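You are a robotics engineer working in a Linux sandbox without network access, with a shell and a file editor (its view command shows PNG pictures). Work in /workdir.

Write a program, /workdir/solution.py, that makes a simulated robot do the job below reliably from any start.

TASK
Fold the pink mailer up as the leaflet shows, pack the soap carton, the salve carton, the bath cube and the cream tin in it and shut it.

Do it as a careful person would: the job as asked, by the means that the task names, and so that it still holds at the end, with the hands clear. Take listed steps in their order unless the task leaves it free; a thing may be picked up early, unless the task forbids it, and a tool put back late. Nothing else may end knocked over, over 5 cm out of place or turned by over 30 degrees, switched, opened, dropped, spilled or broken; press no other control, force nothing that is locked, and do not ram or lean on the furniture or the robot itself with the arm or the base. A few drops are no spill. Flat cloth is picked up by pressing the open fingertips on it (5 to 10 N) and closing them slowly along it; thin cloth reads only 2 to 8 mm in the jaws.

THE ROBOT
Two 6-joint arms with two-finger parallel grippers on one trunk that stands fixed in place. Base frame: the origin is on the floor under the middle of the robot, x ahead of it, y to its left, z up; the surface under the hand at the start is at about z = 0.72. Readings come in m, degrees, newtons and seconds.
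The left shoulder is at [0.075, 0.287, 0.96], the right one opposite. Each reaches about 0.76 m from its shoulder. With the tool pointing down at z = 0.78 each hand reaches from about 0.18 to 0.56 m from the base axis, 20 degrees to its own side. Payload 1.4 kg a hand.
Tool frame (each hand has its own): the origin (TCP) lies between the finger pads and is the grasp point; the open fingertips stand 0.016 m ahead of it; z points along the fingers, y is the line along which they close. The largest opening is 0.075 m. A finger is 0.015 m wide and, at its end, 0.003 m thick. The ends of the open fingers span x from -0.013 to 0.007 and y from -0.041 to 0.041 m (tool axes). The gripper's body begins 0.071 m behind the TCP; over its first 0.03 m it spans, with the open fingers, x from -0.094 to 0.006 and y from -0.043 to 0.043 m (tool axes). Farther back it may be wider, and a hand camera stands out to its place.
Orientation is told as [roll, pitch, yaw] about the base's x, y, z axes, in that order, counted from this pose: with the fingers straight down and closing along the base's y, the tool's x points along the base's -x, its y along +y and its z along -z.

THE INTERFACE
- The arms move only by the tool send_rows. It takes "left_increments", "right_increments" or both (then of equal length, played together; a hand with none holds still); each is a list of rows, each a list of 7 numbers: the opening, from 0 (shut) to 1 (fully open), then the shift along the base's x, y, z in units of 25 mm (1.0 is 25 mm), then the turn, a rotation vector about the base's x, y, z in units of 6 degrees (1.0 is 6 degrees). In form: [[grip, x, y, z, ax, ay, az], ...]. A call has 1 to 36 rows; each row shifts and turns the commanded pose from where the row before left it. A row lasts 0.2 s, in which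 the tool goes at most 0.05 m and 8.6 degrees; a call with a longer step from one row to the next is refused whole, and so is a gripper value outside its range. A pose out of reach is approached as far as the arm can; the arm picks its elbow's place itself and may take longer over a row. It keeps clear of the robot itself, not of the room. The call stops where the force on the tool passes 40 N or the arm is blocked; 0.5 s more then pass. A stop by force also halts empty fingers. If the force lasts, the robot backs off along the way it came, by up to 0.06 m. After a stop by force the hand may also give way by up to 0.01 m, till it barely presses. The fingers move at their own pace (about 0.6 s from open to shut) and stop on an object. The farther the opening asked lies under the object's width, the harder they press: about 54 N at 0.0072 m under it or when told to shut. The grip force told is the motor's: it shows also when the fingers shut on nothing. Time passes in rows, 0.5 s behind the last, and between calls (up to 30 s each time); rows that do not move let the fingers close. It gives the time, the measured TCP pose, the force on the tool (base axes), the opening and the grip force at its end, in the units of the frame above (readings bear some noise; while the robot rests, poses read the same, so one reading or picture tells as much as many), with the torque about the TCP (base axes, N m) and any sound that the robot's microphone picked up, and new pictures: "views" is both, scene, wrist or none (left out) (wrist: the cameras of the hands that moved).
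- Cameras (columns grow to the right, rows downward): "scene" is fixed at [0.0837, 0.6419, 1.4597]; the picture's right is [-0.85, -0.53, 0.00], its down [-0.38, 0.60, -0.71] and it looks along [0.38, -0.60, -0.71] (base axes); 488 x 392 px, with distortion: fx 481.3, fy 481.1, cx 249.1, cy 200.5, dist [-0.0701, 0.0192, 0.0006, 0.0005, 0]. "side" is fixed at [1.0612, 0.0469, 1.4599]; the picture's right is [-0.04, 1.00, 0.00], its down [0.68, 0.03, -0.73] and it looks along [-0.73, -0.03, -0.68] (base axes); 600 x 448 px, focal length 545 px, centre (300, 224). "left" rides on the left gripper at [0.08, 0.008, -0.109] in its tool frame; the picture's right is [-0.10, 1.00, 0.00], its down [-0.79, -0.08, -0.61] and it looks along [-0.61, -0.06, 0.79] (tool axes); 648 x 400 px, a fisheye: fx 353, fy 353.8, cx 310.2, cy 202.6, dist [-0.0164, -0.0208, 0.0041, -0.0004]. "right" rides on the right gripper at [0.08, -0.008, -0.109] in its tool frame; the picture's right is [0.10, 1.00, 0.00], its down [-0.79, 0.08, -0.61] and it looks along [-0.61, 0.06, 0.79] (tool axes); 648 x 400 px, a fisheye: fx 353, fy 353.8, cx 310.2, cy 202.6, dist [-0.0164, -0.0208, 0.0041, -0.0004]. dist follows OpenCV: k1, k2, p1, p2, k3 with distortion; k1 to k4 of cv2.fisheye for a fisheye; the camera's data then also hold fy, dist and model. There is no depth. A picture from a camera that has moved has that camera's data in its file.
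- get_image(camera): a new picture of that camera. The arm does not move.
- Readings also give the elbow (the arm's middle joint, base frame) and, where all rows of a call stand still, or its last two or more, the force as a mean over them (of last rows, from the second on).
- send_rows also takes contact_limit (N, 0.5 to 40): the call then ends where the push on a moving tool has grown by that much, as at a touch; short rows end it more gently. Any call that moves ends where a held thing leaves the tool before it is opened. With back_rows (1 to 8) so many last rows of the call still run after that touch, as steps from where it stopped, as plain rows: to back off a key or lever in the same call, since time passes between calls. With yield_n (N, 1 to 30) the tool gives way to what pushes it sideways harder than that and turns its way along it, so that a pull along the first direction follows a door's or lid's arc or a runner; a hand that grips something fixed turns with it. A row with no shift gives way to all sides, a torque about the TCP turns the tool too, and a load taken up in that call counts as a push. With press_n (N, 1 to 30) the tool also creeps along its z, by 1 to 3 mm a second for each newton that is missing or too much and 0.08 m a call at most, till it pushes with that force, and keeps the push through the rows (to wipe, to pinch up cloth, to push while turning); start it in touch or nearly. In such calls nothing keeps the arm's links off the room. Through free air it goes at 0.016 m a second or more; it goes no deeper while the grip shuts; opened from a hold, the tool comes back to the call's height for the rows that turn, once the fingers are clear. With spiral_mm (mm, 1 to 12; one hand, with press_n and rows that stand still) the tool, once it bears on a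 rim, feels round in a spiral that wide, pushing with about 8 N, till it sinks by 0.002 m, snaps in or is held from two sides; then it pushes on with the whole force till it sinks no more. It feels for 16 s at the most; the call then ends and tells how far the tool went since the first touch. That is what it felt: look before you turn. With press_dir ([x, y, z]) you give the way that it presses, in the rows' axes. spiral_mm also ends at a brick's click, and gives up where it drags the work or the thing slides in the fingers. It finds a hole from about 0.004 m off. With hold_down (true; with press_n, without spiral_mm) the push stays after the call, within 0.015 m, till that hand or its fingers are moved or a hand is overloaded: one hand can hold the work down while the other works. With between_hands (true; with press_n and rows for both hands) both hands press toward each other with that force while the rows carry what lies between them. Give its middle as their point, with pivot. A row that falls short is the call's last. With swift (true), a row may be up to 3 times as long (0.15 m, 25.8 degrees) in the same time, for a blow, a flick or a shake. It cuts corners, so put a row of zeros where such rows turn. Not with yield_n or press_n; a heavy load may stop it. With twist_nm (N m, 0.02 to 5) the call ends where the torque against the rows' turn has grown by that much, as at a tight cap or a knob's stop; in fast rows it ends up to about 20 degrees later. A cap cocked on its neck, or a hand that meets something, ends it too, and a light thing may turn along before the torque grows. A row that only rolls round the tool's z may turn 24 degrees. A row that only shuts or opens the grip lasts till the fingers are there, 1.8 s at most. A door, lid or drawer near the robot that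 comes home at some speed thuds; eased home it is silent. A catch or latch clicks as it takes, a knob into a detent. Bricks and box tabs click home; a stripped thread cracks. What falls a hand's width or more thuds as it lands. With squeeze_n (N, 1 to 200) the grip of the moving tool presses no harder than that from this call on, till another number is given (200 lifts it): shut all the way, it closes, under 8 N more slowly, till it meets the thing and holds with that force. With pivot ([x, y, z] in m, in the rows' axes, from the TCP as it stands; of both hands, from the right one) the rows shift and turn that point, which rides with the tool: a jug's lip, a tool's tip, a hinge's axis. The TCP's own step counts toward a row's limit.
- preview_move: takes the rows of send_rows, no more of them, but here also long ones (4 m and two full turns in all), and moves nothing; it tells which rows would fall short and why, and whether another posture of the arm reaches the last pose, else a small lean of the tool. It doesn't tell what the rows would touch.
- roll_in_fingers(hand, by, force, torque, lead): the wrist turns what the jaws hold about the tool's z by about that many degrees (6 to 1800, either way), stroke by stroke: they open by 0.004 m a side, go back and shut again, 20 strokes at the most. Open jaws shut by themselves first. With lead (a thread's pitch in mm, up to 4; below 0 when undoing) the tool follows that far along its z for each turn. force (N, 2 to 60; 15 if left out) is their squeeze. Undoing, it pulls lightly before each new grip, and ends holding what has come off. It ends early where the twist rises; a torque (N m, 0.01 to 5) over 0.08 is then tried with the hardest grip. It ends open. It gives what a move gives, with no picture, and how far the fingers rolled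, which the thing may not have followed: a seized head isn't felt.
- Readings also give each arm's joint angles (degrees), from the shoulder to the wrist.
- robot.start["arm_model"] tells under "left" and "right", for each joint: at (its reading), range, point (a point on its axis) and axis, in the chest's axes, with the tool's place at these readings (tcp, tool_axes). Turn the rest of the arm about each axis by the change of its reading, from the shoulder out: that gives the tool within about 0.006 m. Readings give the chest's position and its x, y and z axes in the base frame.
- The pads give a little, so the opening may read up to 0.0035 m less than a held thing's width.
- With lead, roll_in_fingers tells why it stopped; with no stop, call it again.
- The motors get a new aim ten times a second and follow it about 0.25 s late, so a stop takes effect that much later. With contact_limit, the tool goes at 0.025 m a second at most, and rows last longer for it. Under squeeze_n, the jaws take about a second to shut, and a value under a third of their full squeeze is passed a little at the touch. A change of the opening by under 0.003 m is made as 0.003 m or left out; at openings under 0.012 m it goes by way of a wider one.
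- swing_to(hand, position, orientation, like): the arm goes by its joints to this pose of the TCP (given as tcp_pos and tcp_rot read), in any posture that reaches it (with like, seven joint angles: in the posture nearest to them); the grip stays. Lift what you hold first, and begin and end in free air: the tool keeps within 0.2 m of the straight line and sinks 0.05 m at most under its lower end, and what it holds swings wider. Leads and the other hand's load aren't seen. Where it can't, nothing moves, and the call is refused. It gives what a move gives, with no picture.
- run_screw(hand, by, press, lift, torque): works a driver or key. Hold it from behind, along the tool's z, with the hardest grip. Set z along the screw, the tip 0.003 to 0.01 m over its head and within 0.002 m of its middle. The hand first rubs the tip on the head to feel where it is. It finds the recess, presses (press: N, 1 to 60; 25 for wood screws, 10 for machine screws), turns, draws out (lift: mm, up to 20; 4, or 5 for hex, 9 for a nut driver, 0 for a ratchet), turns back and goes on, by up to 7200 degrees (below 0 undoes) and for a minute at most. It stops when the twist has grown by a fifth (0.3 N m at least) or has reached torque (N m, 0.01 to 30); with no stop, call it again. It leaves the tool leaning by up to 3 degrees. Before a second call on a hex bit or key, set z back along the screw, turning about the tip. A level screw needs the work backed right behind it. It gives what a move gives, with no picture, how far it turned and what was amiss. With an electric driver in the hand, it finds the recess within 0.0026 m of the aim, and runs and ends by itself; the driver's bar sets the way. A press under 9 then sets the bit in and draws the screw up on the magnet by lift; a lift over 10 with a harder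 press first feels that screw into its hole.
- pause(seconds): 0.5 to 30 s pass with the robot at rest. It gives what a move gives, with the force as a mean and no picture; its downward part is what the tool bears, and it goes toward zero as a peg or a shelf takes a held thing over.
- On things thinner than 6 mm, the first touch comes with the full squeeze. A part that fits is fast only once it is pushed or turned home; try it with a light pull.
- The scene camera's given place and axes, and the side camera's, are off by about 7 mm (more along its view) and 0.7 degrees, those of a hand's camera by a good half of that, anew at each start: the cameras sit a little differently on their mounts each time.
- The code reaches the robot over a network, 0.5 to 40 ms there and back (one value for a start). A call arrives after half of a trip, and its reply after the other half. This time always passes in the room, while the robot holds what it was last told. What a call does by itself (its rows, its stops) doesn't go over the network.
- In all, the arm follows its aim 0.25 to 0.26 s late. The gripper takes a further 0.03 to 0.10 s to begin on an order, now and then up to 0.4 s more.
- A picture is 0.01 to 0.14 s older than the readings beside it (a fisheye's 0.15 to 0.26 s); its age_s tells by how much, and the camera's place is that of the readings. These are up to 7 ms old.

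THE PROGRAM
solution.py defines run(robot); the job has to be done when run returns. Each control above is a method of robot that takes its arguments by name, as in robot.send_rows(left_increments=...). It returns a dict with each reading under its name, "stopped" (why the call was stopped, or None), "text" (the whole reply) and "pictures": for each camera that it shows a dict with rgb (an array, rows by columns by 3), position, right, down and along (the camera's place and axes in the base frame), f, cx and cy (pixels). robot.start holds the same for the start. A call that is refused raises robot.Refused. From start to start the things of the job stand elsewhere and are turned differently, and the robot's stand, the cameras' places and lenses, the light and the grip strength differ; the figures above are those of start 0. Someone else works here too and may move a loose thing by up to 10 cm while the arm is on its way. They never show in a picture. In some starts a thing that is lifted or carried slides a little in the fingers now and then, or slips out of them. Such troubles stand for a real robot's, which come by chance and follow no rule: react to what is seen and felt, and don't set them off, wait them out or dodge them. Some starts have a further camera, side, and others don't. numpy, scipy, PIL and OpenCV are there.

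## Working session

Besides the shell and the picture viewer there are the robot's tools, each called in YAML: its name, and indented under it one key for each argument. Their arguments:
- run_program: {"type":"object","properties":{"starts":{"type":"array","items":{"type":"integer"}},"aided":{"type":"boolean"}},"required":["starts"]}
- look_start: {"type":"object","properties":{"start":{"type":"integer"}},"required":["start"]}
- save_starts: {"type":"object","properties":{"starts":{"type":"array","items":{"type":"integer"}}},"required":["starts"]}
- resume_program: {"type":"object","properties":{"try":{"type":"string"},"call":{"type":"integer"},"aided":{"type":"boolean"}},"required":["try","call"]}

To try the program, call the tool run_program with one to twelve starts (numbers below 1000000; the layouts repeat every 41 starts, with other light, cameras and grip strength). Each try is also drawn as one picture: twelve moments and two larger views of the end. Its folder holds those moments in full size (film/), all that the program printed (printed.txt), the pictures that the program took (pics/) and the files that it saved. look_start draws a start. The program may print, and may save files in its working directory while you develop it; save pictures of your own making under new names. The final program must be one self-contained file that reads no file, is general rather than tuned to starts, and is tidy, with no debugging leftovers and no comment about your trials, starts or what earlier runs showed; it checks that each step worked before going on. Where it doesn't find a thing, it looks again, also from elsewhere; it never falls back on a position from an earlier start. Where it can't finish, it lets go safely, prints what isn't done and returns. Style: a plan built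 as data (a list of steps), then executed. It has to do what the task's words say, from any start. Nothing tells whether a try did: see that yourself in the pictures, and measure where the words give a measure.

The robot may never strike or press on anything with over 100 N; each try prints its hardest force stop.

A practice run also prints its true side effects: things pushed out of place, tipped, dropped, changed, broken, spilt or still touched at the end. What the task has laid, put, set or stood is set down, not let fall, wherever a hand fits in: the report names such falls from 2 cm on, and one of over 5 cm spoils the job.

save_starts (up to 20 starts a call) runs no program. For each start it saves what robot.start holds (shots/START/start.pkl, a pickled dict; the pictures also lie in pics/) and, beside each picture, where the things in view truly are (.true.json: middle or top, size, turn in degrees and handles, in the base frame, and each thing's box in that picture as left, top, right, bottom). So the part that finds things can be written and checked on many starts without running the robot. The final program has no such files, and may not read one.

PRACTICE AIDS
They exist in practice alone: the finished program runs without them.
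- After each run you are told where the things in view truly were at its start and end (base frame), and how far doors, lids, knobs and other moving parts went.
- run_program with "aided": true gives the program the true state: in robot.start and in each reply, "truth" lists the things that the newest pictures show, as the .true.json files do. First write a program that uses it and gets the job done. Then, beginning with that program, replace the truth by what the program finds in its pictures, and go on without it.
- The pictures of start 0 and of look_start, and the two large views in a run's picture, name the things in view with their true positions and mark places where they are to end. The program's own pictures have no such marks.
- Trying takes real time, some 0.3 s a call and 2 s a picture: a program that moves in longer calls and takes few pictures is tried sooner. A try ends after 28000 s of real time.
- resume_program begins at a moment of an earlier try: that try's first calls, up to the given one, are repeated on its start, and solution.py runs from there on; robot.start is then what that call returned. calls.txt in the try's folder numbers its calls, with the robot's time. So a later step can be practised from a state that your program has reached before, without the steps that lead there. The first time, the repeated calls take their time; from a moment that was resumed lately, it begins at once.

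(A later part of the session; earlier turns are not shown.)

```bash
cd /workdir/dev; cat sight.py
```

```text
from things import *

# ---------------------------------------------------------------- seeing
# Colours are told by red = log(R / G), blue = log(B / G) and the brightest channel.

COLOURS = {
    'mailer': (lambda r, b, light: (r > 0.11) & (b > -0.1 - 0.15 * r) & (b < 0.1) & (light > np.where(r > 0.33, 48, 75)), (1, -1, 0)),
    'mat': (lambda r, b, light: (r < -0.04) & (b < -0.06) & (b > -0.31) & (light > 30), None),
    'soap carton': (lambda r, b, light: (r < 0.03) & (r > -0.3) & (b < -0.33) & (light > 50), (0.6, 0.6, -1)),
    'salve carton': (lambda r, b, light: (r > 0.03) & (b < -0.3 - 0.7 * r) & (light > 80), (1, 0, -0.8)),
    'bath cube': (lambda r, b, light: (r > 0.05) & (b > 0.11) & (light > 70), (0.3, -1, 0.8)),
    'cream tin': (lambda r, b, light: (r < 0.02) & (b > 0.05) & (light > 70), (0, -0.4, 1)),
}
GOODS = tuple(COLOURS)[2:]


class View:
    """A picture, its camera's pose in the world and how well that is known (mm, degrees)."""

    def __init__(self, picture, pose, doubt, balls=(), hand=None):
        self.picture, self.pose, self.doubt, self.hand, self.screen = picture, pose, doubt, hand, None
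        self.grain = 1.25 * max(pose[2, 3], 150) / picture['f']
        self.rgb = picture['rgb'].astype(np.float32)
        soft = cv2.GaussianBlur(self.rgb, (0, 0), 0.8)
        logs, light = np.log(soft + 6), soft.max(-1)
        self.masks = {name: test(logs[..., 0] - logs[..., 1], logs[..., 2] - logs[..., 1], light)
                      for name, (test, _) in COLOURS.items()}
        robot = (light < 85).astype(np.uint8)
        for *centre, radius in balls:
            far = np.linalg.norm(centre - pose[:3, 3])
            if (centre - pose[:3, 3]) @ pose[:3, 2] > 0.4 * far:
                cv2.circle(robot, self.pixels(centre).astype(int).tolist(), int(picture['f'] * (radius + 14) / far), 1, -1)
        self.robot, self.glare, self.known = robot > 0, soft.min(-1) > 200, {}

    def corrected(self, by):
        view = copy.copy(self)
        view.pose = shifted(self.pose, by)
        return view

    def pixels(self, points):
        return project(self.picture, self.pose, points)

    def evidence(self, name):
        """1 where a thing shows, -1 where it does not, 0 where something may hide it."""
        if name not in self.known:
            hidden = self.robot & ~self.masks['mat'] | np.any([self.masks[other] for other in GOODS], 0)
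            if name in GOODS:
                hidden |= self.glare | (self.screen is not None and self.draw(self.screen, backs=True) > 0)
            self.known[name] = np.where(self.masks[name], 1, np.where(hidden, 0, -1)).astype(np.float32)
        return self.known[name]

    def draw(self, thing, backs=False):
        """The thing's silhouette; with backs, only of the panels that turn their outside to the camera."""
        mask = np.zeros(self.rgb.shape[:2], np.uint8)
        form, poses = thing.form, thing.part_poses
        corners = np.round(16 * self.pixels(thing.place(form.loops, form.loop_part))).astype(np.int32)
        for (part, _), loop in zip(form.faces, np.split(corners, form.loop_ends)):
            if not backs or (self.pose - poses[part])[:3, 3] @ poses[part, :3, 2] < 0:
                cv2.fillPoly(mask, [loop], 255, shift=4)
        return mask

    def agreement(self, thing):
        """The areas (square mm) in the thing's outline that show it, and that show something else."""
        inside = self.evidence(thing.name)[self.draw(thing) > 0]
        return self.grain ** 2 * np.array([np.count_nonzero(inside > 0), np.count_nonzero(inside < 0)])

    def match_edges(self, thing, reach):
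        """The rim points on the thing's outline, its normals there, and the pixels where the picture has that edge."""
        form = thing.form
        rim = thing.place(form.rim, form.rim_part)
        spots = self.pixels(rim)
        along = unit(self.pixels(thing.place(form.rim + form.along, form.rim_part)) - spots)
        normals = np.c_[along[:, 1], -along[:, 0]]
        ahead, behind, far_ahead, far_behind = sample(
            self.draw(thing), spots + np.array([1.5, -1.5, 4, -4])[:, None, None] * normals, 128)
        normals[ahead > behind] *= -1
        twins = self.pixels(thing.place(form.rim + np.outer(form.across, Z), form.rim_part))
        keep = np.flatnonzero((np.minimum(ahead, behind) < 60) & (np.maximum(ahead, behind) > 200)
                              & (np.minimum(far_ahead, far_behind) < 30) & (((twins - spots) * normals).sum(1) <= 0))
        if not len(keep):
            return keep, rim[keep], normals[keep], spots[keep]
        steps = np.arange(-reach - 3, reach + 3.1, 0.5)
        line = spots[keep, None] + steps[:, None] * normals[keep, None]
        signal = sample(self.rgb @ np.array(COLOURS[thing.name][1], np.float32), line)
        shows = sample(self.evidence(thing.name), line)
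        drop = np.where((shows[:, :-12] > 0.5) & (shows[:, 12:] < -0.5), signal[:, 4:-8] - signal[:, 8:-4], 0)
        steps, rows = steps[6:-6], np.arange(len(keep))
        best = (np.minimum(drop, 0.2 * drop + 24) / (1 + (steps / reach) ** 2)).argmax(1)
        window = np.clip(best[:, None] + np.arange(-3, 4), 0, len(steps) - 1)
        weights = np.maximum(drop[rows[:, None], window] - 0.5 * drop[rows, best][:, None], 0) + 1e-9
        found = spots[keep] + ((weights * steps[window]).sum(1) / weights.sum(1))[:, None] * normals[keep]
        strong = drop[rows, best] > 10
        return keep[strong], rim[keep[strong]], normals[keep[strong]], found[strong]

    def equations(self, thing, reach):
        """How far the outline is off at each edge point, and how that changes with the thing and with the camera."""
        reach = max(3, round(reach / self.grain))
        index, points, normals, found = self.match_edges(thing, reach)
        spots, form = self.pixels(points), thing.form
        slope = np.stack([((self.pixels(points + 0.1 * axis) - spots) * normals).sum(1) / 0.1 for axis in (X, Y, Z)], 1)

        def turning(centre):
            return np.radians(np.cross(points - centre, slope))

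        columns = [slope[:, 0], slope[:, 1], turning(thing.pose[:3, 3])[:, 2]]
        for number, crease in enumerate(form.creases):
            (_, point, axis, _), pose = form.parts[crease], thing.part_poses[number + 1]
            columns.append(turning(carry(pose, (*point, CARD / 2))) @ pose[:3, :3] @ axis
                           * form.carries[form.rim_part[index], number])
        misses = ((found - spots) * normals).sum(1)
        weights = 0.7 / np.sqrt(1 + (5 * misses / reach) ** 2) / max(1.0, reach / 8)
        return (weights[:, None] * np.stack(columns, 1), -weights[:, None] * np.c_[slope, turning(self.pose[:3, 3])],
                weights * misses)


def shifted(pose, six):
    """A pose moved along and turned about the world's axes, round its own origin."""
    return frame(turn(six[3:]) @ pose[:3, :3], pose[:3, 3] + six[:3])


def fit(thing, views, doubt, reaches):
    """Fits a thing's outline to the pictures, within the doubts on its x, y, yaw and creases and on the cameras.

    Gives the thing, each camera's correction, and the inverse covariance of all that.
    """
    count = len(doubt)
    prior = 1 / np.concatenate([doubt] + [np.repeat(view.doubt, 3) for view in views]) ** 2
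    change, now = np.zeros(len(prior)), thing
    for reach in reaches:
        normal, pull = np.diag(prior), -prior * change
        for number, view in enumerate(views):
            own = np.r_[:count, count + 6 * number:count + 6 * number + 6]
            by_thing, by_camera, misses = view.corrected(change[own[count:]]).equations(now, reach)
            slopes = np.c_[by_thing, by_camera]
            normal[np.ix_(own, own)] += slopes.T @ slopes
            pull[own] += slopes.T @ misses
        change += np.linalg.solve(normal, pull)
        now = thing.changed(shifted(thing.pose, np.r_[change[:2], 0, 0, 0, change[2]]),
                            {name: thing.angles[name] + by for name, by in zip(thing.form.creases, change[3:count])})
    return now, change[count:].reshape(-1, 6), normal


def agreement(thing, views):
    return sum(view.agreement(thing) for view in views)


def merit(thing, views):
    return agreement(thing, views) @ [1, -1] / len(views)


CELL = 5.0
GROUND = np.stack(np.meshgrid(np.arange(100, 900, CELL), np.arange(-650, 650, CELL), indexing='ij'), -1)


def from_above(views, image, height):
    """Each view's image laid out on the level plane at that height."""
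    plane = np.dstack([GROUND, np.full(GROUND.shape[:2], height)])
    return np.array([sample(image(view), view.pixels(plane)) for view in views])


def search(thing, views, yaws, allowed=1.0):
    """The thing at the place on the table where the pictures show most of it."""
    local = carry(inverse(thing.pose), thing.points)
    base = thing.pose[2, 3]
    levels = np.round(local[:, 2] / 20) * 20
    layers = {level: from_above(views, lambda view: view.evidence(thing.name), base + level).sum(0)
              for level in np.unique(levels)}
    if thing.name in GOODS:
        layers = {level: layer - 0.7 * cv2.blur(layer, (19, 19)) for level, layer in layers.items()}
    half, best = int(np.hypot(*local[:, :2].T).max() / CELL) + 1, []
    for yaw in yaws:
        cells = np.round(carry(on_table(0, 0, yaw), local)[:, :2] / CELL).astype(int) + half
        score = 0
        for level, layer in layers.items():
            kernel = np.zeros((2 * half + 1, 2 * half + 1), np.float32)
            np.add.at(kernel, tuple(cells[levels == level].T), 1)
            score = score + cv2.filter2D(layer, -1, kernel, borderType=cv2.BORDER_CONSTANT)
        score = np.where(allowed, score, -1e9)
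        best.append((score.max(), yaw, *GROUND[np.unravel_index(score.argmax(), score.shape)]))
    _, yaw, x, y = max(best)
    return thing.changed(on_table(x, y, yaw, base))


def near(point, radius):
    return np.linalg.norm(GROUND - point[:2], axis=-1) < radius


def try_angles(thing, views, loose):
    """The thing with the loose creases bent, up to their limits, as suits the pictures best; in doubt they stay."""
    for crease, most in loose.items():
        options = [thing] + [thing.changed(angles={crease: angle}) for angle in range(-10, min(most, 130) + 1, 10)]
        thing = max(options, key=lambda option: merit(option, views) - 60 * (option is not options[0])
                    - abs(option.angles[crease] - options[0].angles[crease]))
    return thing


def follow(expected, views, loose):
    """Fits the mailer near where it is expected, or anywhere if it is not there. Gives it and the cameras' corrections."""
    doubt = [12, 12, 5] + [25 if crease in loose else 3 for crease in BLANK.creases]

    def settle(guess, rounds):
        guess = fit(guess, views, np.minimum(doubt, 12), (20, 14, 10))[0]
        for _ in range(rounds):
            guess = try_angles(guess, views, loose)
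        guess = guess.changed(angles={name: angle for name, angle in expected.angles.items() if name not in loose})
        return fit(guess, views, doubt, (14, 10, 7, 5, 4, 3, 3))[:2]

    found = settle(expected, 1)
    right, wrong = agreement(found[0], views)
    if wrong > 0.06 * right:
        yaws = yaw_of(expected.pose) + np.arange(-60, 61, 5)
        guesses = search(expected, views, yaws, near(expected.pose[:3, 3], 150)), try_angles(expected, views, loose)
        best = max((settle(guess, 2) for guess in guesses), key=lambda result: merit(result[0], views))
        if merit(best[0], views) > merit(found[0], views) + 0.02 * right / len(views):
            return best
    return found


# Each item's forms: as it should lie, and fallen on its side.
FORMS = {
    'soap carton': (solid(62, 42, 20), solid(62, 20, 42)),
    'salve carton': (solid(68, 22, 20),),
    'bath cube': (solid(36, 36, 22), solid(36, 22, 36)),
    'cream tin': (solid(44, 0, 19), solid(40, 19, 42)),
}


def find_item(name, forms, views, allowed):
    """The item, in that of its forms which suits, where the pictures show it within that part of the table; or None."""
    found = []
    for form in forms:
        item = search(Thing(name, form, np.eye(4)), views, range(0, form.period, 15), allowed)
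        item, corrections, _ = fit(item, views, [10, 10, 15 if form.period > 15 else 0.01], (10, 7, 5, 4, 3, 3))
        areas = np.array([view.corrected(by).agreement(item) for view, by in zip(views, corrections)])
        shown = (areas[:, 0] > 250) & (areas[:, 0] > areas[:, 1])
        missed = (areas[:, 1] > 500) & (areas[:, 1] > 4 * areas[:, 0])
        if shown.sum() > missed.sum():
            found.append((areas.sum(0) @ [1, -1] * (1.1 if form is FORMS[name][0] else 1), item))
    return max(found, key=lambda option: option[0])[1] if found else None


def map_table(views, blank):
    """The mat's near edge, where the free room behind the blank ends, and the mat's right and left edge."""
    mat = from_above(views, lambda view: view.masks['mat'].astype(np.float32), 0).sum(0) > 0.5
    free = mat.astype(np.uint8)
    for x, y in np.round((blank.points[:, :2] - GROUND[0, 0]) / CELL).astype(int):
        cv2.circle(free, (int(y), int(x)), 3, 1, -1)
    labels = cv2.connectedComponents(cv2.morphologyEx(free, cv2.MORPH_OPEN, np.ones((5, 5))))[1]
    row, column = np.round((blank.pose[:2, 3] - GROUND[0, 0]) / CELL).astype(int)
    free = labels == labels[row, column]
    xs, ys, mat = GROUND[:, 0, 0], GROUND[0, :, 1], mat & free
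    begins = np.percentile(xs[mat.argmax(0)][mat.any(0)], 30)
    right, left = ys[mat.sum(0) > 20][[0, -1]]
    free = cv2.morphologyEx(free.astype(np.uint8), cv2.MORPH_CLOSE, np.ones((15, 15)))
    free[-1] = 0
    ends = xs[row + free[row:].argmin(0)][np.abs(ys - blank.pose[1, 3]) < 160]
    return begins, np.percentile(ends, 25), right, left
```

```bash
cd /workdir; ls runs/119_start13 | head -40; ls runs/119_start13/pics | wc -l; ls runs/119_start13/film; grep -n "" runs/119_start13/out.txt | tail -90 | cut -c1-200
```

```text
calls.txt
film
film.png
log.pkl
looks
out.txt
pics
printed.txt
solution.py
state_00.pkl
state_01.pkl
state_02.pkl
state_03.pkl
state_04.pkl
state_05.pkl
state_06.pkl
state_07.pkl
state_08.pkl
state_09.pkl
state_10.pkl
state_11.pkl
state_12.pkl
960
00_0s.png
01_959s.png
02_1102s.png
03_1125s.png
04_1149s.png
05_1154s.png
06_1159s.png
07_1166s.png
08_1181s.png
09_1199s.png
10_1202s.png
11_1215s.png
114:    642 shut_lid:413 12/13 l [160.1  52.  116.5] w 34.2 BOX [ 1. -2. -2.]
115:    646 shut_lid:413 13/13 l [160.1  52.1 116.6] w 34.2
116:  652 look l at [422. -22. -93.] moved [-1.5 -1.1 -1.7] ERR [ 0.4 -0.9  0.6] | Rwing 172~172
117:    654 fold_wing:369 1/1 l [125.2  90.2 108.3] w 42.2 BOX [-1. -0. -1.]
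118:    658 fold_wing:370 4/4 l [124.6  73.  113.4] w 42.2 Lwing 12
119:    662 fold_wing:370 2/2 l [124.8  63.7 114. ] w 42.1 BOX [-2. -3.  1.] Lwing 15
120:    666 fold_wing:370 1/1 l [124.   59.5 113. ] w 42.1 Lwing 19
121:    670 fold_wing:370 3/3 l [109.2  41.2 112.3] w 42.2 Lwing 58
122:    674 fold_wing:370 3/3 l [ 92.3  27.8 110.9] w 42.2 Lwing 87
123:    678 fold_wing:370 1/1 l [ 91.5  33.9 113.5] w 42.2
124:    682 fold_wing:370 2/2 l [ 78.5  34.7 114.8] w 42.2 BOX [-2. -1.  0.] Lwing 107
125:    686 fold_wing:370 2/2 l [ 65.6  41.8 116.2] w 42.4 Lwing 127
126:    690 fold_wing:370 1/1 l [ 67.4  37.9 111.5] w 42.2 Lwing 122
127:    694 fold_wing:371 9/9 l [ 67.   50.1 109.7] w 5.0 N 34 Lwing 172
128:    698 release_wing:377 12/16 r [114.   43.5 104.2] w 36.5 BOX [ 0. -1.  1.] Rwing 104
129:    702 release_wing:377 16/16 r [132.7  43.3 105. ] w 36.5
130:    706 shut_lid:417 7/7 l [ 65.8  35.5 108.4] w 5.0 N 34 BOX [1. 2. 2.] lid 14
131:  712 look r at [423. -24. -90.] moved [ 1.5 -2.1  3.3] ERR [-0.1 -0.9  0.8] lid 13(14) | Rwing 103~100 Lwing 172~172
132:    714 fold_tuck:401 1/1 r [ 37.3  57.6 205.2] w 44.5 BOX [-1.  0. -1.]
133:    718 fold_tuck:402 4/4 r [ 36.8  43.1 204.3] w 44.3 tuck 3
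134:    722 fold_tuck:402 1/1 r [ 37.8  38.3 204.1] w 44.3 BOX [ 0. -2. -2.]
135:    726 fold_tuck:402 3/3 r [ 38.9  27.  202.2] w 44.2 BOX [ 2. -5. -3.] tuck 9
136:    730 fold_tuck:402 1/1 r [ 39.   24.7 201.1] w 44.2
137:    734 fold_tuck:402 1/1 r [ 38.6  24.6 201. ] w 44.2
138:    738 fold_tuck:402 3/3 r [ 36.8  23.4 193.9] w 44.0 BOX [ 1. -7. -3.] lid 16
139:    742 fold_tuck:402 1/1 r [ 36.8  22.2 192.4] w 44.0 tuck 11
140:    746 fold_tuck:402 1/1 r [ 36.7  20.3 190.3] w 43.8 tuck 13
141:    750 fold_tuck:402 3/3 r [ 36.4  27.6 169.1] w 43.8 lid 18
142:    754 fold_tuck:402 1/1 r [ 36.3  26.9 169. ] w 43.7 tuck 11
143:    758 fold_tuck:402 1/1 r [ 36.4  26.3 168.9] w 43.5
144:    762 fold_tuck:402 2/2 r [ 36.5  26.1 167.4] w 43.7 tuck 9
145:    766 fold_tuck:402 1/1 r [ 37.4  29.9 154.2] w 43.7 BOX [ 2. -8. -5.]
146:    770 fold_tuck:402 1/1 r [ 37.5  29.7 154.1] w 43.7
147:    774 fold_tuck:403 3/3 r [ 35.8  31.5 143.5] w 27.8 tuck 14
148:    778 release_wing:377 12/15 l [116.8  31.  104.6] w 36.6 tilt 2 lid 21 tuck 7 Lwing 103
149:    782 release_wing:377 15/15 l [132.1  32.  105.5] w 36.6 tilt 3
150:    786 shut_lid:422 2/2 l [180.8  30.4 124.5] w 36.6 tilt 3
151:    790 shut_lid:423 4/4 r [ 37.8  -6.1 119.9] w 28.2 BOX [  0. -43.  -1.] tilt 9 tuck 4
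152:    795 shut_lid:427 8/8 l [12.8 57.7 29.9] w 0.0 N 43 BOX [  0. -58.  -1.] tilt 10 lid 12
153:   !! 799 carry_out:333/shut_lid:429 heard: thud, thud, thud, thud
154:    799 shut_lid:429 6/6 r [ 35.1 -18.2  95.6] w 31.2 BOX [418. -43. 144.] tilt 90
155:    803 shut_lid:429 4/4 r [ 32.6 -17.9  85.4] w 31.2 BOX [420. -43. 142.] tilt 90
156:    807 shut_lid:429 2/2 r [ 32.3 -17.3  79.4] w 31.2 tilt 90
157:    811 shut_lid:429 2/2 r [ 33.2 -20.4  69.5] w 34.2 tilt 90
158:    815 shut_lid:431 6/6 r [ 37.1 -50.1  60.5] w 50.2 tilt 90
159:    819 shut_lid:431 6/6 r [ 36.2 -66.4  56.2] w 71.8 tilt 90
160:    823 shut_lid:431 4/4 r [ 36.6 -70.5  45.6] w 71.8 tilt 90
161:    827 shut_lid:431 3/3 r [ 41.  -85.7  20.3] w 71.8 tilt 90
162:    832 shut_lid:433 12/14 r [ 31.9 -52.3  83. ] w 71.8 tilt 90
163:    836 shut_lid:433 14/14 r [ 31.1 -48.8  90.6] w 71.8 tilt 90
164:    840 shut_lid:434 6/6 l [45.7 78.2 46.7] w 0.0 N 42 tilt 90
165:  849 look lr at [ 355. -155. -125.] moved [ -68.2 -131.1  -35. ] ERR [-27.9 288.7   2.8] tilt 90 lid 100(12) | Lwing 103~100
166:shut the lid: the mailer is not seen well
167:  855 look lr at [ 240. -250.  -85.] moved [-115.  -95.   40.] ERR [-142.9  193.7   42.8] tilt 90 lid 100(12)
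168:Traceback (most recent call last):
169:  File "/workdir/dev/harness.py", line 142, in run
170:    carry_out(job,*plan[index]);index+=1
171:    ~~~~~~~~~^^^^^^^^^^^^^^^^^^
172:  File "/workdir/dev/plan.py", line 332, in carry_out
173:    take_stance(job, rehearse(job, stage.steps if first else [step]), stage.stance, 7 if first else 3)
174:                     ~~~~~~~~^^^^^^^^^^^^^^^^^^^^^^^^^^^^^^^^^^^^^^^
175:  File "/workdir/dev/plan.py", line 258, in rehearse
176:    step.action(Side(rehearsal, step.side), *step.arguments)
177:    ~~~~~~~~~~~^^^^^^^^^^^^^^^^^^^^^^^^^^^^^^^^^^^^^^^^^^^^^
178:  File "/workdir/dev/folds.py", line 420, in shut_lid
179:    fold_tuck(side, side.angle('lid'))
180:    ~~~~~~~~~^^^^^^^^^^^^^^^^^^^^^^^^^
181:  File "/workdir/dev/folds.py", line 403, in fold_tuck
182:    side.go((*wedge(lid, 118, 10, 28, 35), (0, 0, -5)), speed=4, wait=1)
183:    ~~~~~~~^^^^^^^^^^^^^^^^^^^^^^^^^^^^^^^^^^^^^^^^^^^^^^^^^^^^^^^^^^^^^
184:  File "/workdir/dev/job.py", line 282, in go
185:    return self.job.move({self.hand: path}, **options)
186:           ~~~~~~~~~~~~~^^^^^^^^^^^^^^^^^^^^^^^^^^^^^^
187:  File "/workdir/dev/job.py", line 327, in move
188:    balls = hand_shape(2 * round(hand.opening / 2), hand.side)
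189:  File "/workdir/dev/body.py", line 45, in hand_shape
190:    points = np.concatenate([finger_points(opening), block((-94, 10), (-wide, wide), (-80, -68), step=20),
191:                                                     ~~~~~^^^^^^^^^^^^^^^^^^^^^^^^^^^^^^^^^^^^^^^^^^^^^^^
192:  File "/workdir/dev/body.py", line 27, in block
193:    axes = [np.linspace(a, b, math.ceil((b - a) / step) + 1) for a, b in spans]
194:            ~~~~~~~~~~~^^^^^^^^^^^^^^^^^^^^^^^^^^^^^^^^^^^^^
196:    y = _nx.arange(
197:        ~~~~~~~~~~^
198:        0, num, dtype=dt, device=device
199:        ^^^^^^^^^^^^^^^^^^^^^^^^^^^^^^^
200:    ).reshape((-1,) + (1,) * ndim(delta))
201:    ^
202:numpy._core._exceptions._ArrayMemoryError: Unable to allocate 143. PiB for an array with shape (20187479865429568,) and data type float64
203:end [12] call 855 t 1215 real 2622 cpu 103 pics 476
```

View /workdir/start0/pics/000_side.png

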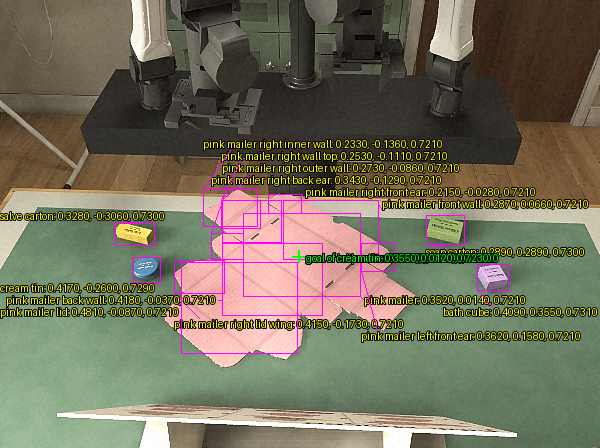

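```bash
cd /workdir; for s in 12 33 21 0; do echo "== $s"; awk '/^\[12\]/{f=1} f' runs/119_start$s/out.txt | awk '/look r at/{g=1} g' | head -42 | cut -c1-130; done
```

```text
== 12
  743 look r at [418. -34. -94.] moved [ 2.4 -3.4  3. ] ERR [-0.4 -0.8 -0.4] lid 17(14) | Rwing 103~100 Lwing 172~172
    745 fold_tuck:401 1/1 r [ 34.4  45.2 207.1] w 44.5 BOX [-1.  0.  0.]
    749 fold_tuck:402 4/4 r [ 35.1  35.  208.9] w 44.4 tuck 5
    753 fold_tuck:402 1/1 r [ 35.3  29.9 207.5] w 44.2 BOX [ 1. -1. -1.] tuck 7
    757 fold_tuck:402 1/1 r [ 35.6  27.3 206.6] w 44.2
    761 fold_tuck:402 3/3 r [ 34.6  19.4 201.7] w 44.1 BOX [ 0. -4. -2.] lid 16 tuck 13
    765 fold_tuck:402 1/1 r [ 34.6  18.5 201.3] w 44.1
    769 fold_tuck:402 1/1 r [ 34.6  18.  200.8] w 44.1
    773 fold_tuck:402 3/3 r [ 33.8   6.7 174.3] w 44.1 tuck 56
    777 fold_tuck:402 3/3 r [ 34.1   5.2 157.1] w 44.0 tuck 85
    781 fold_tuck:402 2/2 r [ 35.6  -0.5 140.8] w 44.5 tuck 102
    785 fold_tuck:402 1/1 r [ 36.    1.3 141.2] w 44.7
    789 fold_tuck:402 1/1 r [ 36.9   3.9 141. ] w 44.5
    793 fold_tuck:403 3/3 r [ 36.6  10.1 141.7] w 28.8 N 4 tuck 113
    797 release_wing:377 12/15 l [116.9  29.6 103.4] w 36.4 Lwing 103
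    801 release_wing:377 15/15 l [129.7  29.2 101.3] w 36.4
    805 shut_lid:422 2/2 l [181.   27.9 122.8] w 36.4
    809 shut_lid:423 3/3 r [ 34.4  -3.5 135. ] w 28.8 N 4 lid 25
    814 shut_lid:427 8/8 l [12.  62.3 29.8] w 0.0 N 37
    818 shut_lid:429 6/6 r [ 35.  -17.5 116.1] w 28.7 N 4 BOX [ 1. -0. -1.] lid 41 tuck 116
    822 shut_lid:429 4/4 r [ 35.9 -21.1  96.3] w 30.5 N 3 BOX [1. 5. 1.] lid 55
    826 shut_lid:429 2/2 r [ 35.3 -21.6  88.7] w 31.6 N 3 BOX [1. 6. 2.] lid 60
    830 shut_lid:429 2/2 r [ 34.7 -22.6  79.5] w 32.5 N 3 lid 67
    834 shut_lid:431 6/6 r [ 30.  -38.4  77.3] w 49.8 BOX [0. 1. 0.] tuck 104
    838 shut_lid:431 6/6 r [ 29.4 -50.9  72.5] w 71.8 BOX [ 1. -1.  0.] lid 69
    842 shut_lid:431 4/4 r [ 30.  -57.7  59.1] w 71.7 BOX [ 1. -3. -1.] lid 83 tuck 96
    846 shut_lid:431 3/3 r [ 30.2 -62.   49.1] w 71.7 BOX [ 2. -6. -1.] lid 91 tuck 88
    851 shut_lid:433 12/14 r [ 31.2 -52.2  88.5] w 71.5
    855 shut_lid:433 14/14 r [ 30.7 -50.4  96.7] w 71.5
    859 shut_lid:434 6/6 l [45.8 79.2 38.9] w 0.0 N 37
  868 look lr at [412. -35. -95.] moved [-6.1 -0.9 -0.9] ERR [ 0.5  0.2 -0.3] lid 89(91) | tuck 88~88 Lwing 103~100
end [13] call 868 t 1248 real 2677 cpu 95 pics 477
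== 33
  656 look r at [410. -26. -91.] moved [ 1.8 -2.4  2.3] ERR [ 0.9 -0.1  0.2] lid 18(14) | Rwing 103~100 Lwing 172~172
    658 fold_tuck:401 1/1 r [ 33.8  46.4 208.6] w 43.5 BOX [-1.  0.  1.] back 91
    662 fold_tuck:402 4/4 r [ 34.7  34.9 207.6] w 43.3 BOX [ 1. -2. -0.] tuck 5
    666 fold_tuck:402 1/1 r [ 35.   29.5 206.1] w 43.3
    670 fold_tuck:402 1/1 r [ 35.2  26.6 205. ] w 43.3 BOX [ 2. -4. -1.] tuck 8
    674 fold_tuck:402 3/3 r [ 34.3  19.1 201.2] w 43.2 lid 16 tuck 13
    678 fold_tuck:402 1/1 r [ 34.4  18.1 200.2] w 43.0
    682 fold_tuck:402 1/1 r [ 34.6  17.3 199.6] w 43.0
    686 fold_tuck:402 3/3 r [ 34.    1.3 173.6] w 43.0 tuck 60
    690 fold_tuck:402 3/3 r [ 34.8   2.3 157.1] w 43.2 tuck 86
    694 fold_tuck:402 2/2 r [ 35.9   5.4 145.5] w 43.3 tuck 103
    698 fold_tuck:402 1/1 r [ 36.6   5.4 144.4] w 43.3
    702 fold_tuck:402 1/1 r [ 36.8   6.6 144.4] w 43.7 tuck 105
    706 fold_tuck:403 3/3 r [ 36.9   9.4 142.4] w 28.2 N 4 tuck 113
    710 release_wing:377 12/15 l [117.4  27.8 101. ] w 34.2 Lwing 103
    714 release_wing:377 15/15 l [130.6  27.4 101.6] w 34.2
    718 shut_lid:422 2/2 l [181.8  26.5 118.2] w 34.2
    722 shut_lid:423 3/3 r [ 35.1  -4.2 134.8] w 28.3 N 4 lid 26
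    727 shut_lid:427 8/8 l [12.4 59.5 29.8] w 0.0 N 36
    731 shut_lid:429 6/6 r [ 35.3 -19.5 111.4] w 28.8 N 9 BOX [ 1. -1. -0.] lid 46 tuck 116
    735 shut_lid:429 4/4 r [ 35.3 -21.4  94. ] w 31.3 N 4 BOX [1. 4. 2.] lid 58
    739 shut_lid:429 2/2 r [ 35.5 -22.3  87.9] w 31.3 N 4 lid 62
    743 shut_lid:429 2/2 r [ 35.6 -24.2  77.4] w 32.7 N 4 BOX [1. 6. 4.] lid 70 tuck 113
    747 shut_lid:431 6/6 r [ 31.  -38.5  73.9] w 50.3 BOX [-0.  0.  2.] tuck 103
    751 shut_lid:431 6/6 r [ 30.6 -54.4  68. ] w 72.3 BOX [ 2. -5.  1.] lid 75 tuck 101
    755 shut_lid:431 4/4 r [ 30.6 -57.9  57.4] w 72.3 lid 85 tuck 94
    759 shut_lid:431 3/3 r [ 30.6 -60.6  49.9] w 72.3 lid 91 tuck 88
    764 shut_lid:433 12/14 r [ 30.5 -51.7  86.5] w 72.1
    768 shut_lid:433 14/14 r [ 30.4 -49.6  94.7] w 72.1
    772 shut_lid:434 6/6 l [46.2 79.  42.6] w 0.0 N 36
  781 look lr at [405. -28. -90.] moved [-4.9 -2.5  0.6] ERR [ 1.  -0.6 -0.3] lid 88(91) | Lwing 103~100 tuck 88~88
end [13] call 781 t 1153 real 2557 cpu 106 pics 430
== 21
  673 look r at [415. -20. -91.] moved [-0.4 -2.7  2.5] ERR [-1.7 -0.8 -0.5] lid 15(14) | Rwing 103~100 Lwing 172~172
    675 fold_tuck:401 1/1 r [ 33.7  53.3 213.5] w 44.0 BOX [-1.  3.  0.] back 91
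    679 fold_tuck:402 4/4 r [ 33.6  39.9 209.5] w 44.0 tuck 4
    683 fold_tuck:402 1/1 r [ 33.2  36.4 207.6] w 44.0 BOX [-1.  1. -1.]
    687 fold_tuck:402 1/1 r [ 32.9  34.5 206.9] w 44.0 tuck 7
    691 fold_tuck:402 3/3 r [ 33.3  24.3 202.2] w 43.8 BOX [ 0. -1. -2.] tuck 12
    695 fold_tuck:402 1/1 r [ 33.5  23.6 201.4] w 43.8 lid 16
    699 fold_tuck:402 1/1 r [ 33.7  22.  200.1] w 43.8
    703 fold_tuck:402 3/3 r [ 32.9   8.2 179.3] w 43.8 tuck 47
    707 fold_tuck:402 3/3 r [ 33.8   4.6 156.1] w 43.8 tuck 83
    711 fold_tuck:402 1/1 r [ 34.8   5.5 155.5] w 43.8
    715 fold_tuck:402 1/1 r [ 34.4   5.7 155.8] w 44.0
    719 fold_tuck:402 2/2 r [ 36.1   7.9 151.7] w 44.0 tuck 89
    723 fold_tuck:402 1/1 r [ 36.8   9.8 149.4] w 44.0 tuck 94
    727 fold_tuck:402 1/1 r [ 37.4  11.4 146.4] w 44.0 tuck 100
    731 fold_tuck:403 3/3 r [ 36.5  12.4 145.1] w 28.4 N 5 tuck 105
    735 release_wing:377 12/15 l [116.2  29.7 100.7] w 37.2 Lwing 103
    739 release_wing:377 15/15 l [130.3  31.3 101.9] w 37.2
    743 shut_lid:422 2/2 l [181.8  30.2 119. ] w 37.2
    747 shut_lid:423 4/4 r [ 36.   -9.1 134.3] w 28.2 N 4 lid 31 tuck 98
    752 shut_lid:427 8/8 l [12.5 62.1 28.3] w 0.0 N 39
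    756 shut_lid:429 6/6 r [ 39.  -26.1 104.8] w 31.2 BOX [1. 5. 2.] lid 54 tuck 94
    760 shut_lid:429 4/4 r [ 40.5 -28.5  89.4] w 31.5 BOX [1. 7. 4.] lid 64
    764 shut_lid:429 2/2 r [ 40.4 -29.6  81.9] w 31.5 front 90 lid 70 tuck 91
    768 shut_lid:429 2/2 r [ 40.  -29.2  72.8] w 31.9 BOX [-1. 11.  6.] lid 75 tuck 88
    772 shut_lid:431 6/6 r [ 32.1 -43.8  71.3] w 49.7 BOX [-2.  6.  5.] tuck 63
    776 shut_lid:431 6/6 r [ 31.6 -57.8  67.7] w 72.6 BOX [-1.  1.  3.] tuck 61
    780 shut_lid:431 4/4 r [ 32.2 -61.5  57.2] w 72.6 lid 85
    784 shut_lid:431 3/3 r [ 32.  -63.2  53.4] w 72.6 tuck 48
    789 shut_lid:433 12/14 r [ 29.  -50.9  89.9] w 72.4 lid 62 tuck 52
    793 shut_lid:433 14/14 r [ 28.6 -48.6  97. ] w 72.4 lid 57
    797 shut_lid:434 6/6 l [45.2 80.2 46.2] w 0.0 N 38
  806 look lr at [ 374. -126.  -94.] moved [ -41.4 -106.    -2.8] ERR [ 4.5  6.9 -3.3] tilt 26 lid -1(1) | Lwing 103~100 tuck 103~
shut the lid: the mailer is not seen well
  812 look lr at [ 287. -263. -106.] moved [ -86.7 -137.4  -12.2] ERR [-13.8 -42.8  -1.6] tilt 26 lid -2(-1)
  812 set_aside bath cube
  816 find bath 1v NONE
  816 find bath 3v NONE
shut the lid: there is no place for the right hand to watch from
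STOPPED could not shut the lid
end [12] call 817 t 1160 real 2641 cpu 98 pics 455
== 0
  664 look r at [412. -22. -93.] moved [ 0.5 -4.   2.7] ERR [-0.2 -1.1  0.5] lid 14(14) | Rwing 103~100 Lwing 172~172
    666 fold_tuck:401 1/1 r [ 35.3  54.6 208.7] w 43.5 BOX [-1.  0. -0.]
    670 fold_tuck:402 4/4 r [ 35.2  40.6 205.8] w 43.5 tuck 5
    674 fold_tuck:402 1/1 r [ 36.1  34.8 204.6] w 43.5 BOX [ 1. -2. -1.]
    678 fold_tuck:402 3/3 r [ 35.2  27.3 201.3] w 43.5 tuck 11
    682 fold_tuck:402 1/1 r [ 35.4  25.9 200.3] w 43.2
    686 fold_tuck:402 1/1 r [ 35.6  24.5 199.6] w 43.2 lid 16
    690 fold_tuck:402 3/3 r [ 34.6  18.7 192.7] w 43.2 tuck 20
    694 fold_tuck:402 1/1 r [ 34.5  14.7 188.8] w 43.0 tuck 28
    698 fold_tuck:402 1/1 r [ 34.7   7.7 178.8] w 43.2 tuck 48
    702 fold_tuck:402 3/3 r [ 37.8  -1.2 146.2] w 43.5 BOX [ 1. -4. -2.] tuck 97
    706 fold_tuck:402 2/2 r [ 38.3   0.3 147.6] w 43.5
    710 fold_tuck:402 1/1 r [ 39.6   1.8 150.3] w 43.7 tuck 95
    714 fold_tuck:402 2/2 r [ 40.8   8.6 158.1] w 43.7 BOX [ 2. -1. -0.] tuck 85
    718 fold_tuck:402 2/2 r [ 40.6  12.3 153.1] w 43.7 BOX [2. 1. 1.] tuck 93
    722 fold_tuck:402 1/1 r [ 40.   16.3 150.6] w 43.7 BOX [2. 4. 2.] tuck 97
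    726 fold_tuck:403 3/3 r [ 38.   17.5 148.8] w 28.5 N 4 tuck 103
    730 release_wing:377 12/15 l [116.4  31.  104.5] w 36.0 Lwing 103
    734 release_wing:377 15/15 l [130.2  30.  104.3] w 36.0
    738 shut_lid:422 2/2 l [182.   29.6 123.3] w 36.0
    742 shut_lid:423 4/4 r [ 39.7 -16.2 126.6] w 28.0 N 3 lid 42 tuck 89
    747 shut_lid:427 8/8 l [13.5 66.3 35.9] w 0.0 N 41
    751 shut_lid:429 6/6 r [ 40.6 -30.   99. ] w 31.0 lid 61 tuck 85
    755 shut_lid:429 4/4 r [ 41.6 -30.3  83.7] w 31.2 BOX [1. 8. 4.] lid 70
    759 shut_lid:429 2/2 r [ 41.6 -29.5  76.1] w 31.0 BOX [-1. 10.  6.] lid 75
    763 shut_lid:429 2/2 r [ 40.  -28.5  68.6] w 32.5 N 3 BOX [-2. 11.  8.] front 91 lid 79 tuck 83
    767 shut_lid:431 6/6 r [ 32.  -44.5  69.7] w 50.0 BOX [-2.  5.  6.] lid 76 tuck 60
    771 shut_lid:431 6/6 r [ 31.2 -56.9  64.6] w 71.7 BOX [-2.  1.  5.] lid 80
    775 shut_lid:431 4/4 r [ 31.7 -59.3  58.1] w 71.7 lid 85 tuck 56
    779 shut_lid:431 3/3 r [ 31.6 -60.2  55.1] w 71.7 tuck 45
    784 shut_lid:433 12/14 r [ 30.3 -51.   86.3] w 71.7 lid 67 tuck 48
    788 shut_lid:433 14/14 r [ 29.9 -50.   93.4] w 71.7 lid 62 tuck 52
    792 shut_lid:434 6/6 l [45.  78.4 41.9] w 0.0 N 40
  801 look lr at [412. -22. -90.] moved [-0.2  0.5  3.2] ERR [-0.4  0.4 -0.3] lid 52(53) | Lwing 103~100 tuck 60~88
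shut the lid: the lid is at 52 degrees
  805 look lr at [412. -22. -90.] moved [-0.   0.2 -0. ] ERR [-0.4  0.7 -0.3] lid 52(53)
  809 look l at [412. -20. -90.] moved [0.3 1.2 0.3] ERR [-0.2  1.8  0. ]
    810 hold_lid:357 10/10 l [66.3 26.2 79.4] w 34.0 BOX [16.  1. -2.] lid 52 Lwing 112 tuck 60
    814 hold_lid:358 5/5 l [64.4 28.8 82.1] w 2.2 N 33 BOX [20.  3. -2.] Lwing 172
    819 fold_wing:369 1/1 r [123.2  35.4 119.5] w 41.5
    823 fold_wing:370 4/4 r [126.   21.3 100.5] w 41.5
    827 fold_wing:370 2/2 r [121.3  12.   89.1] w 41.5
```

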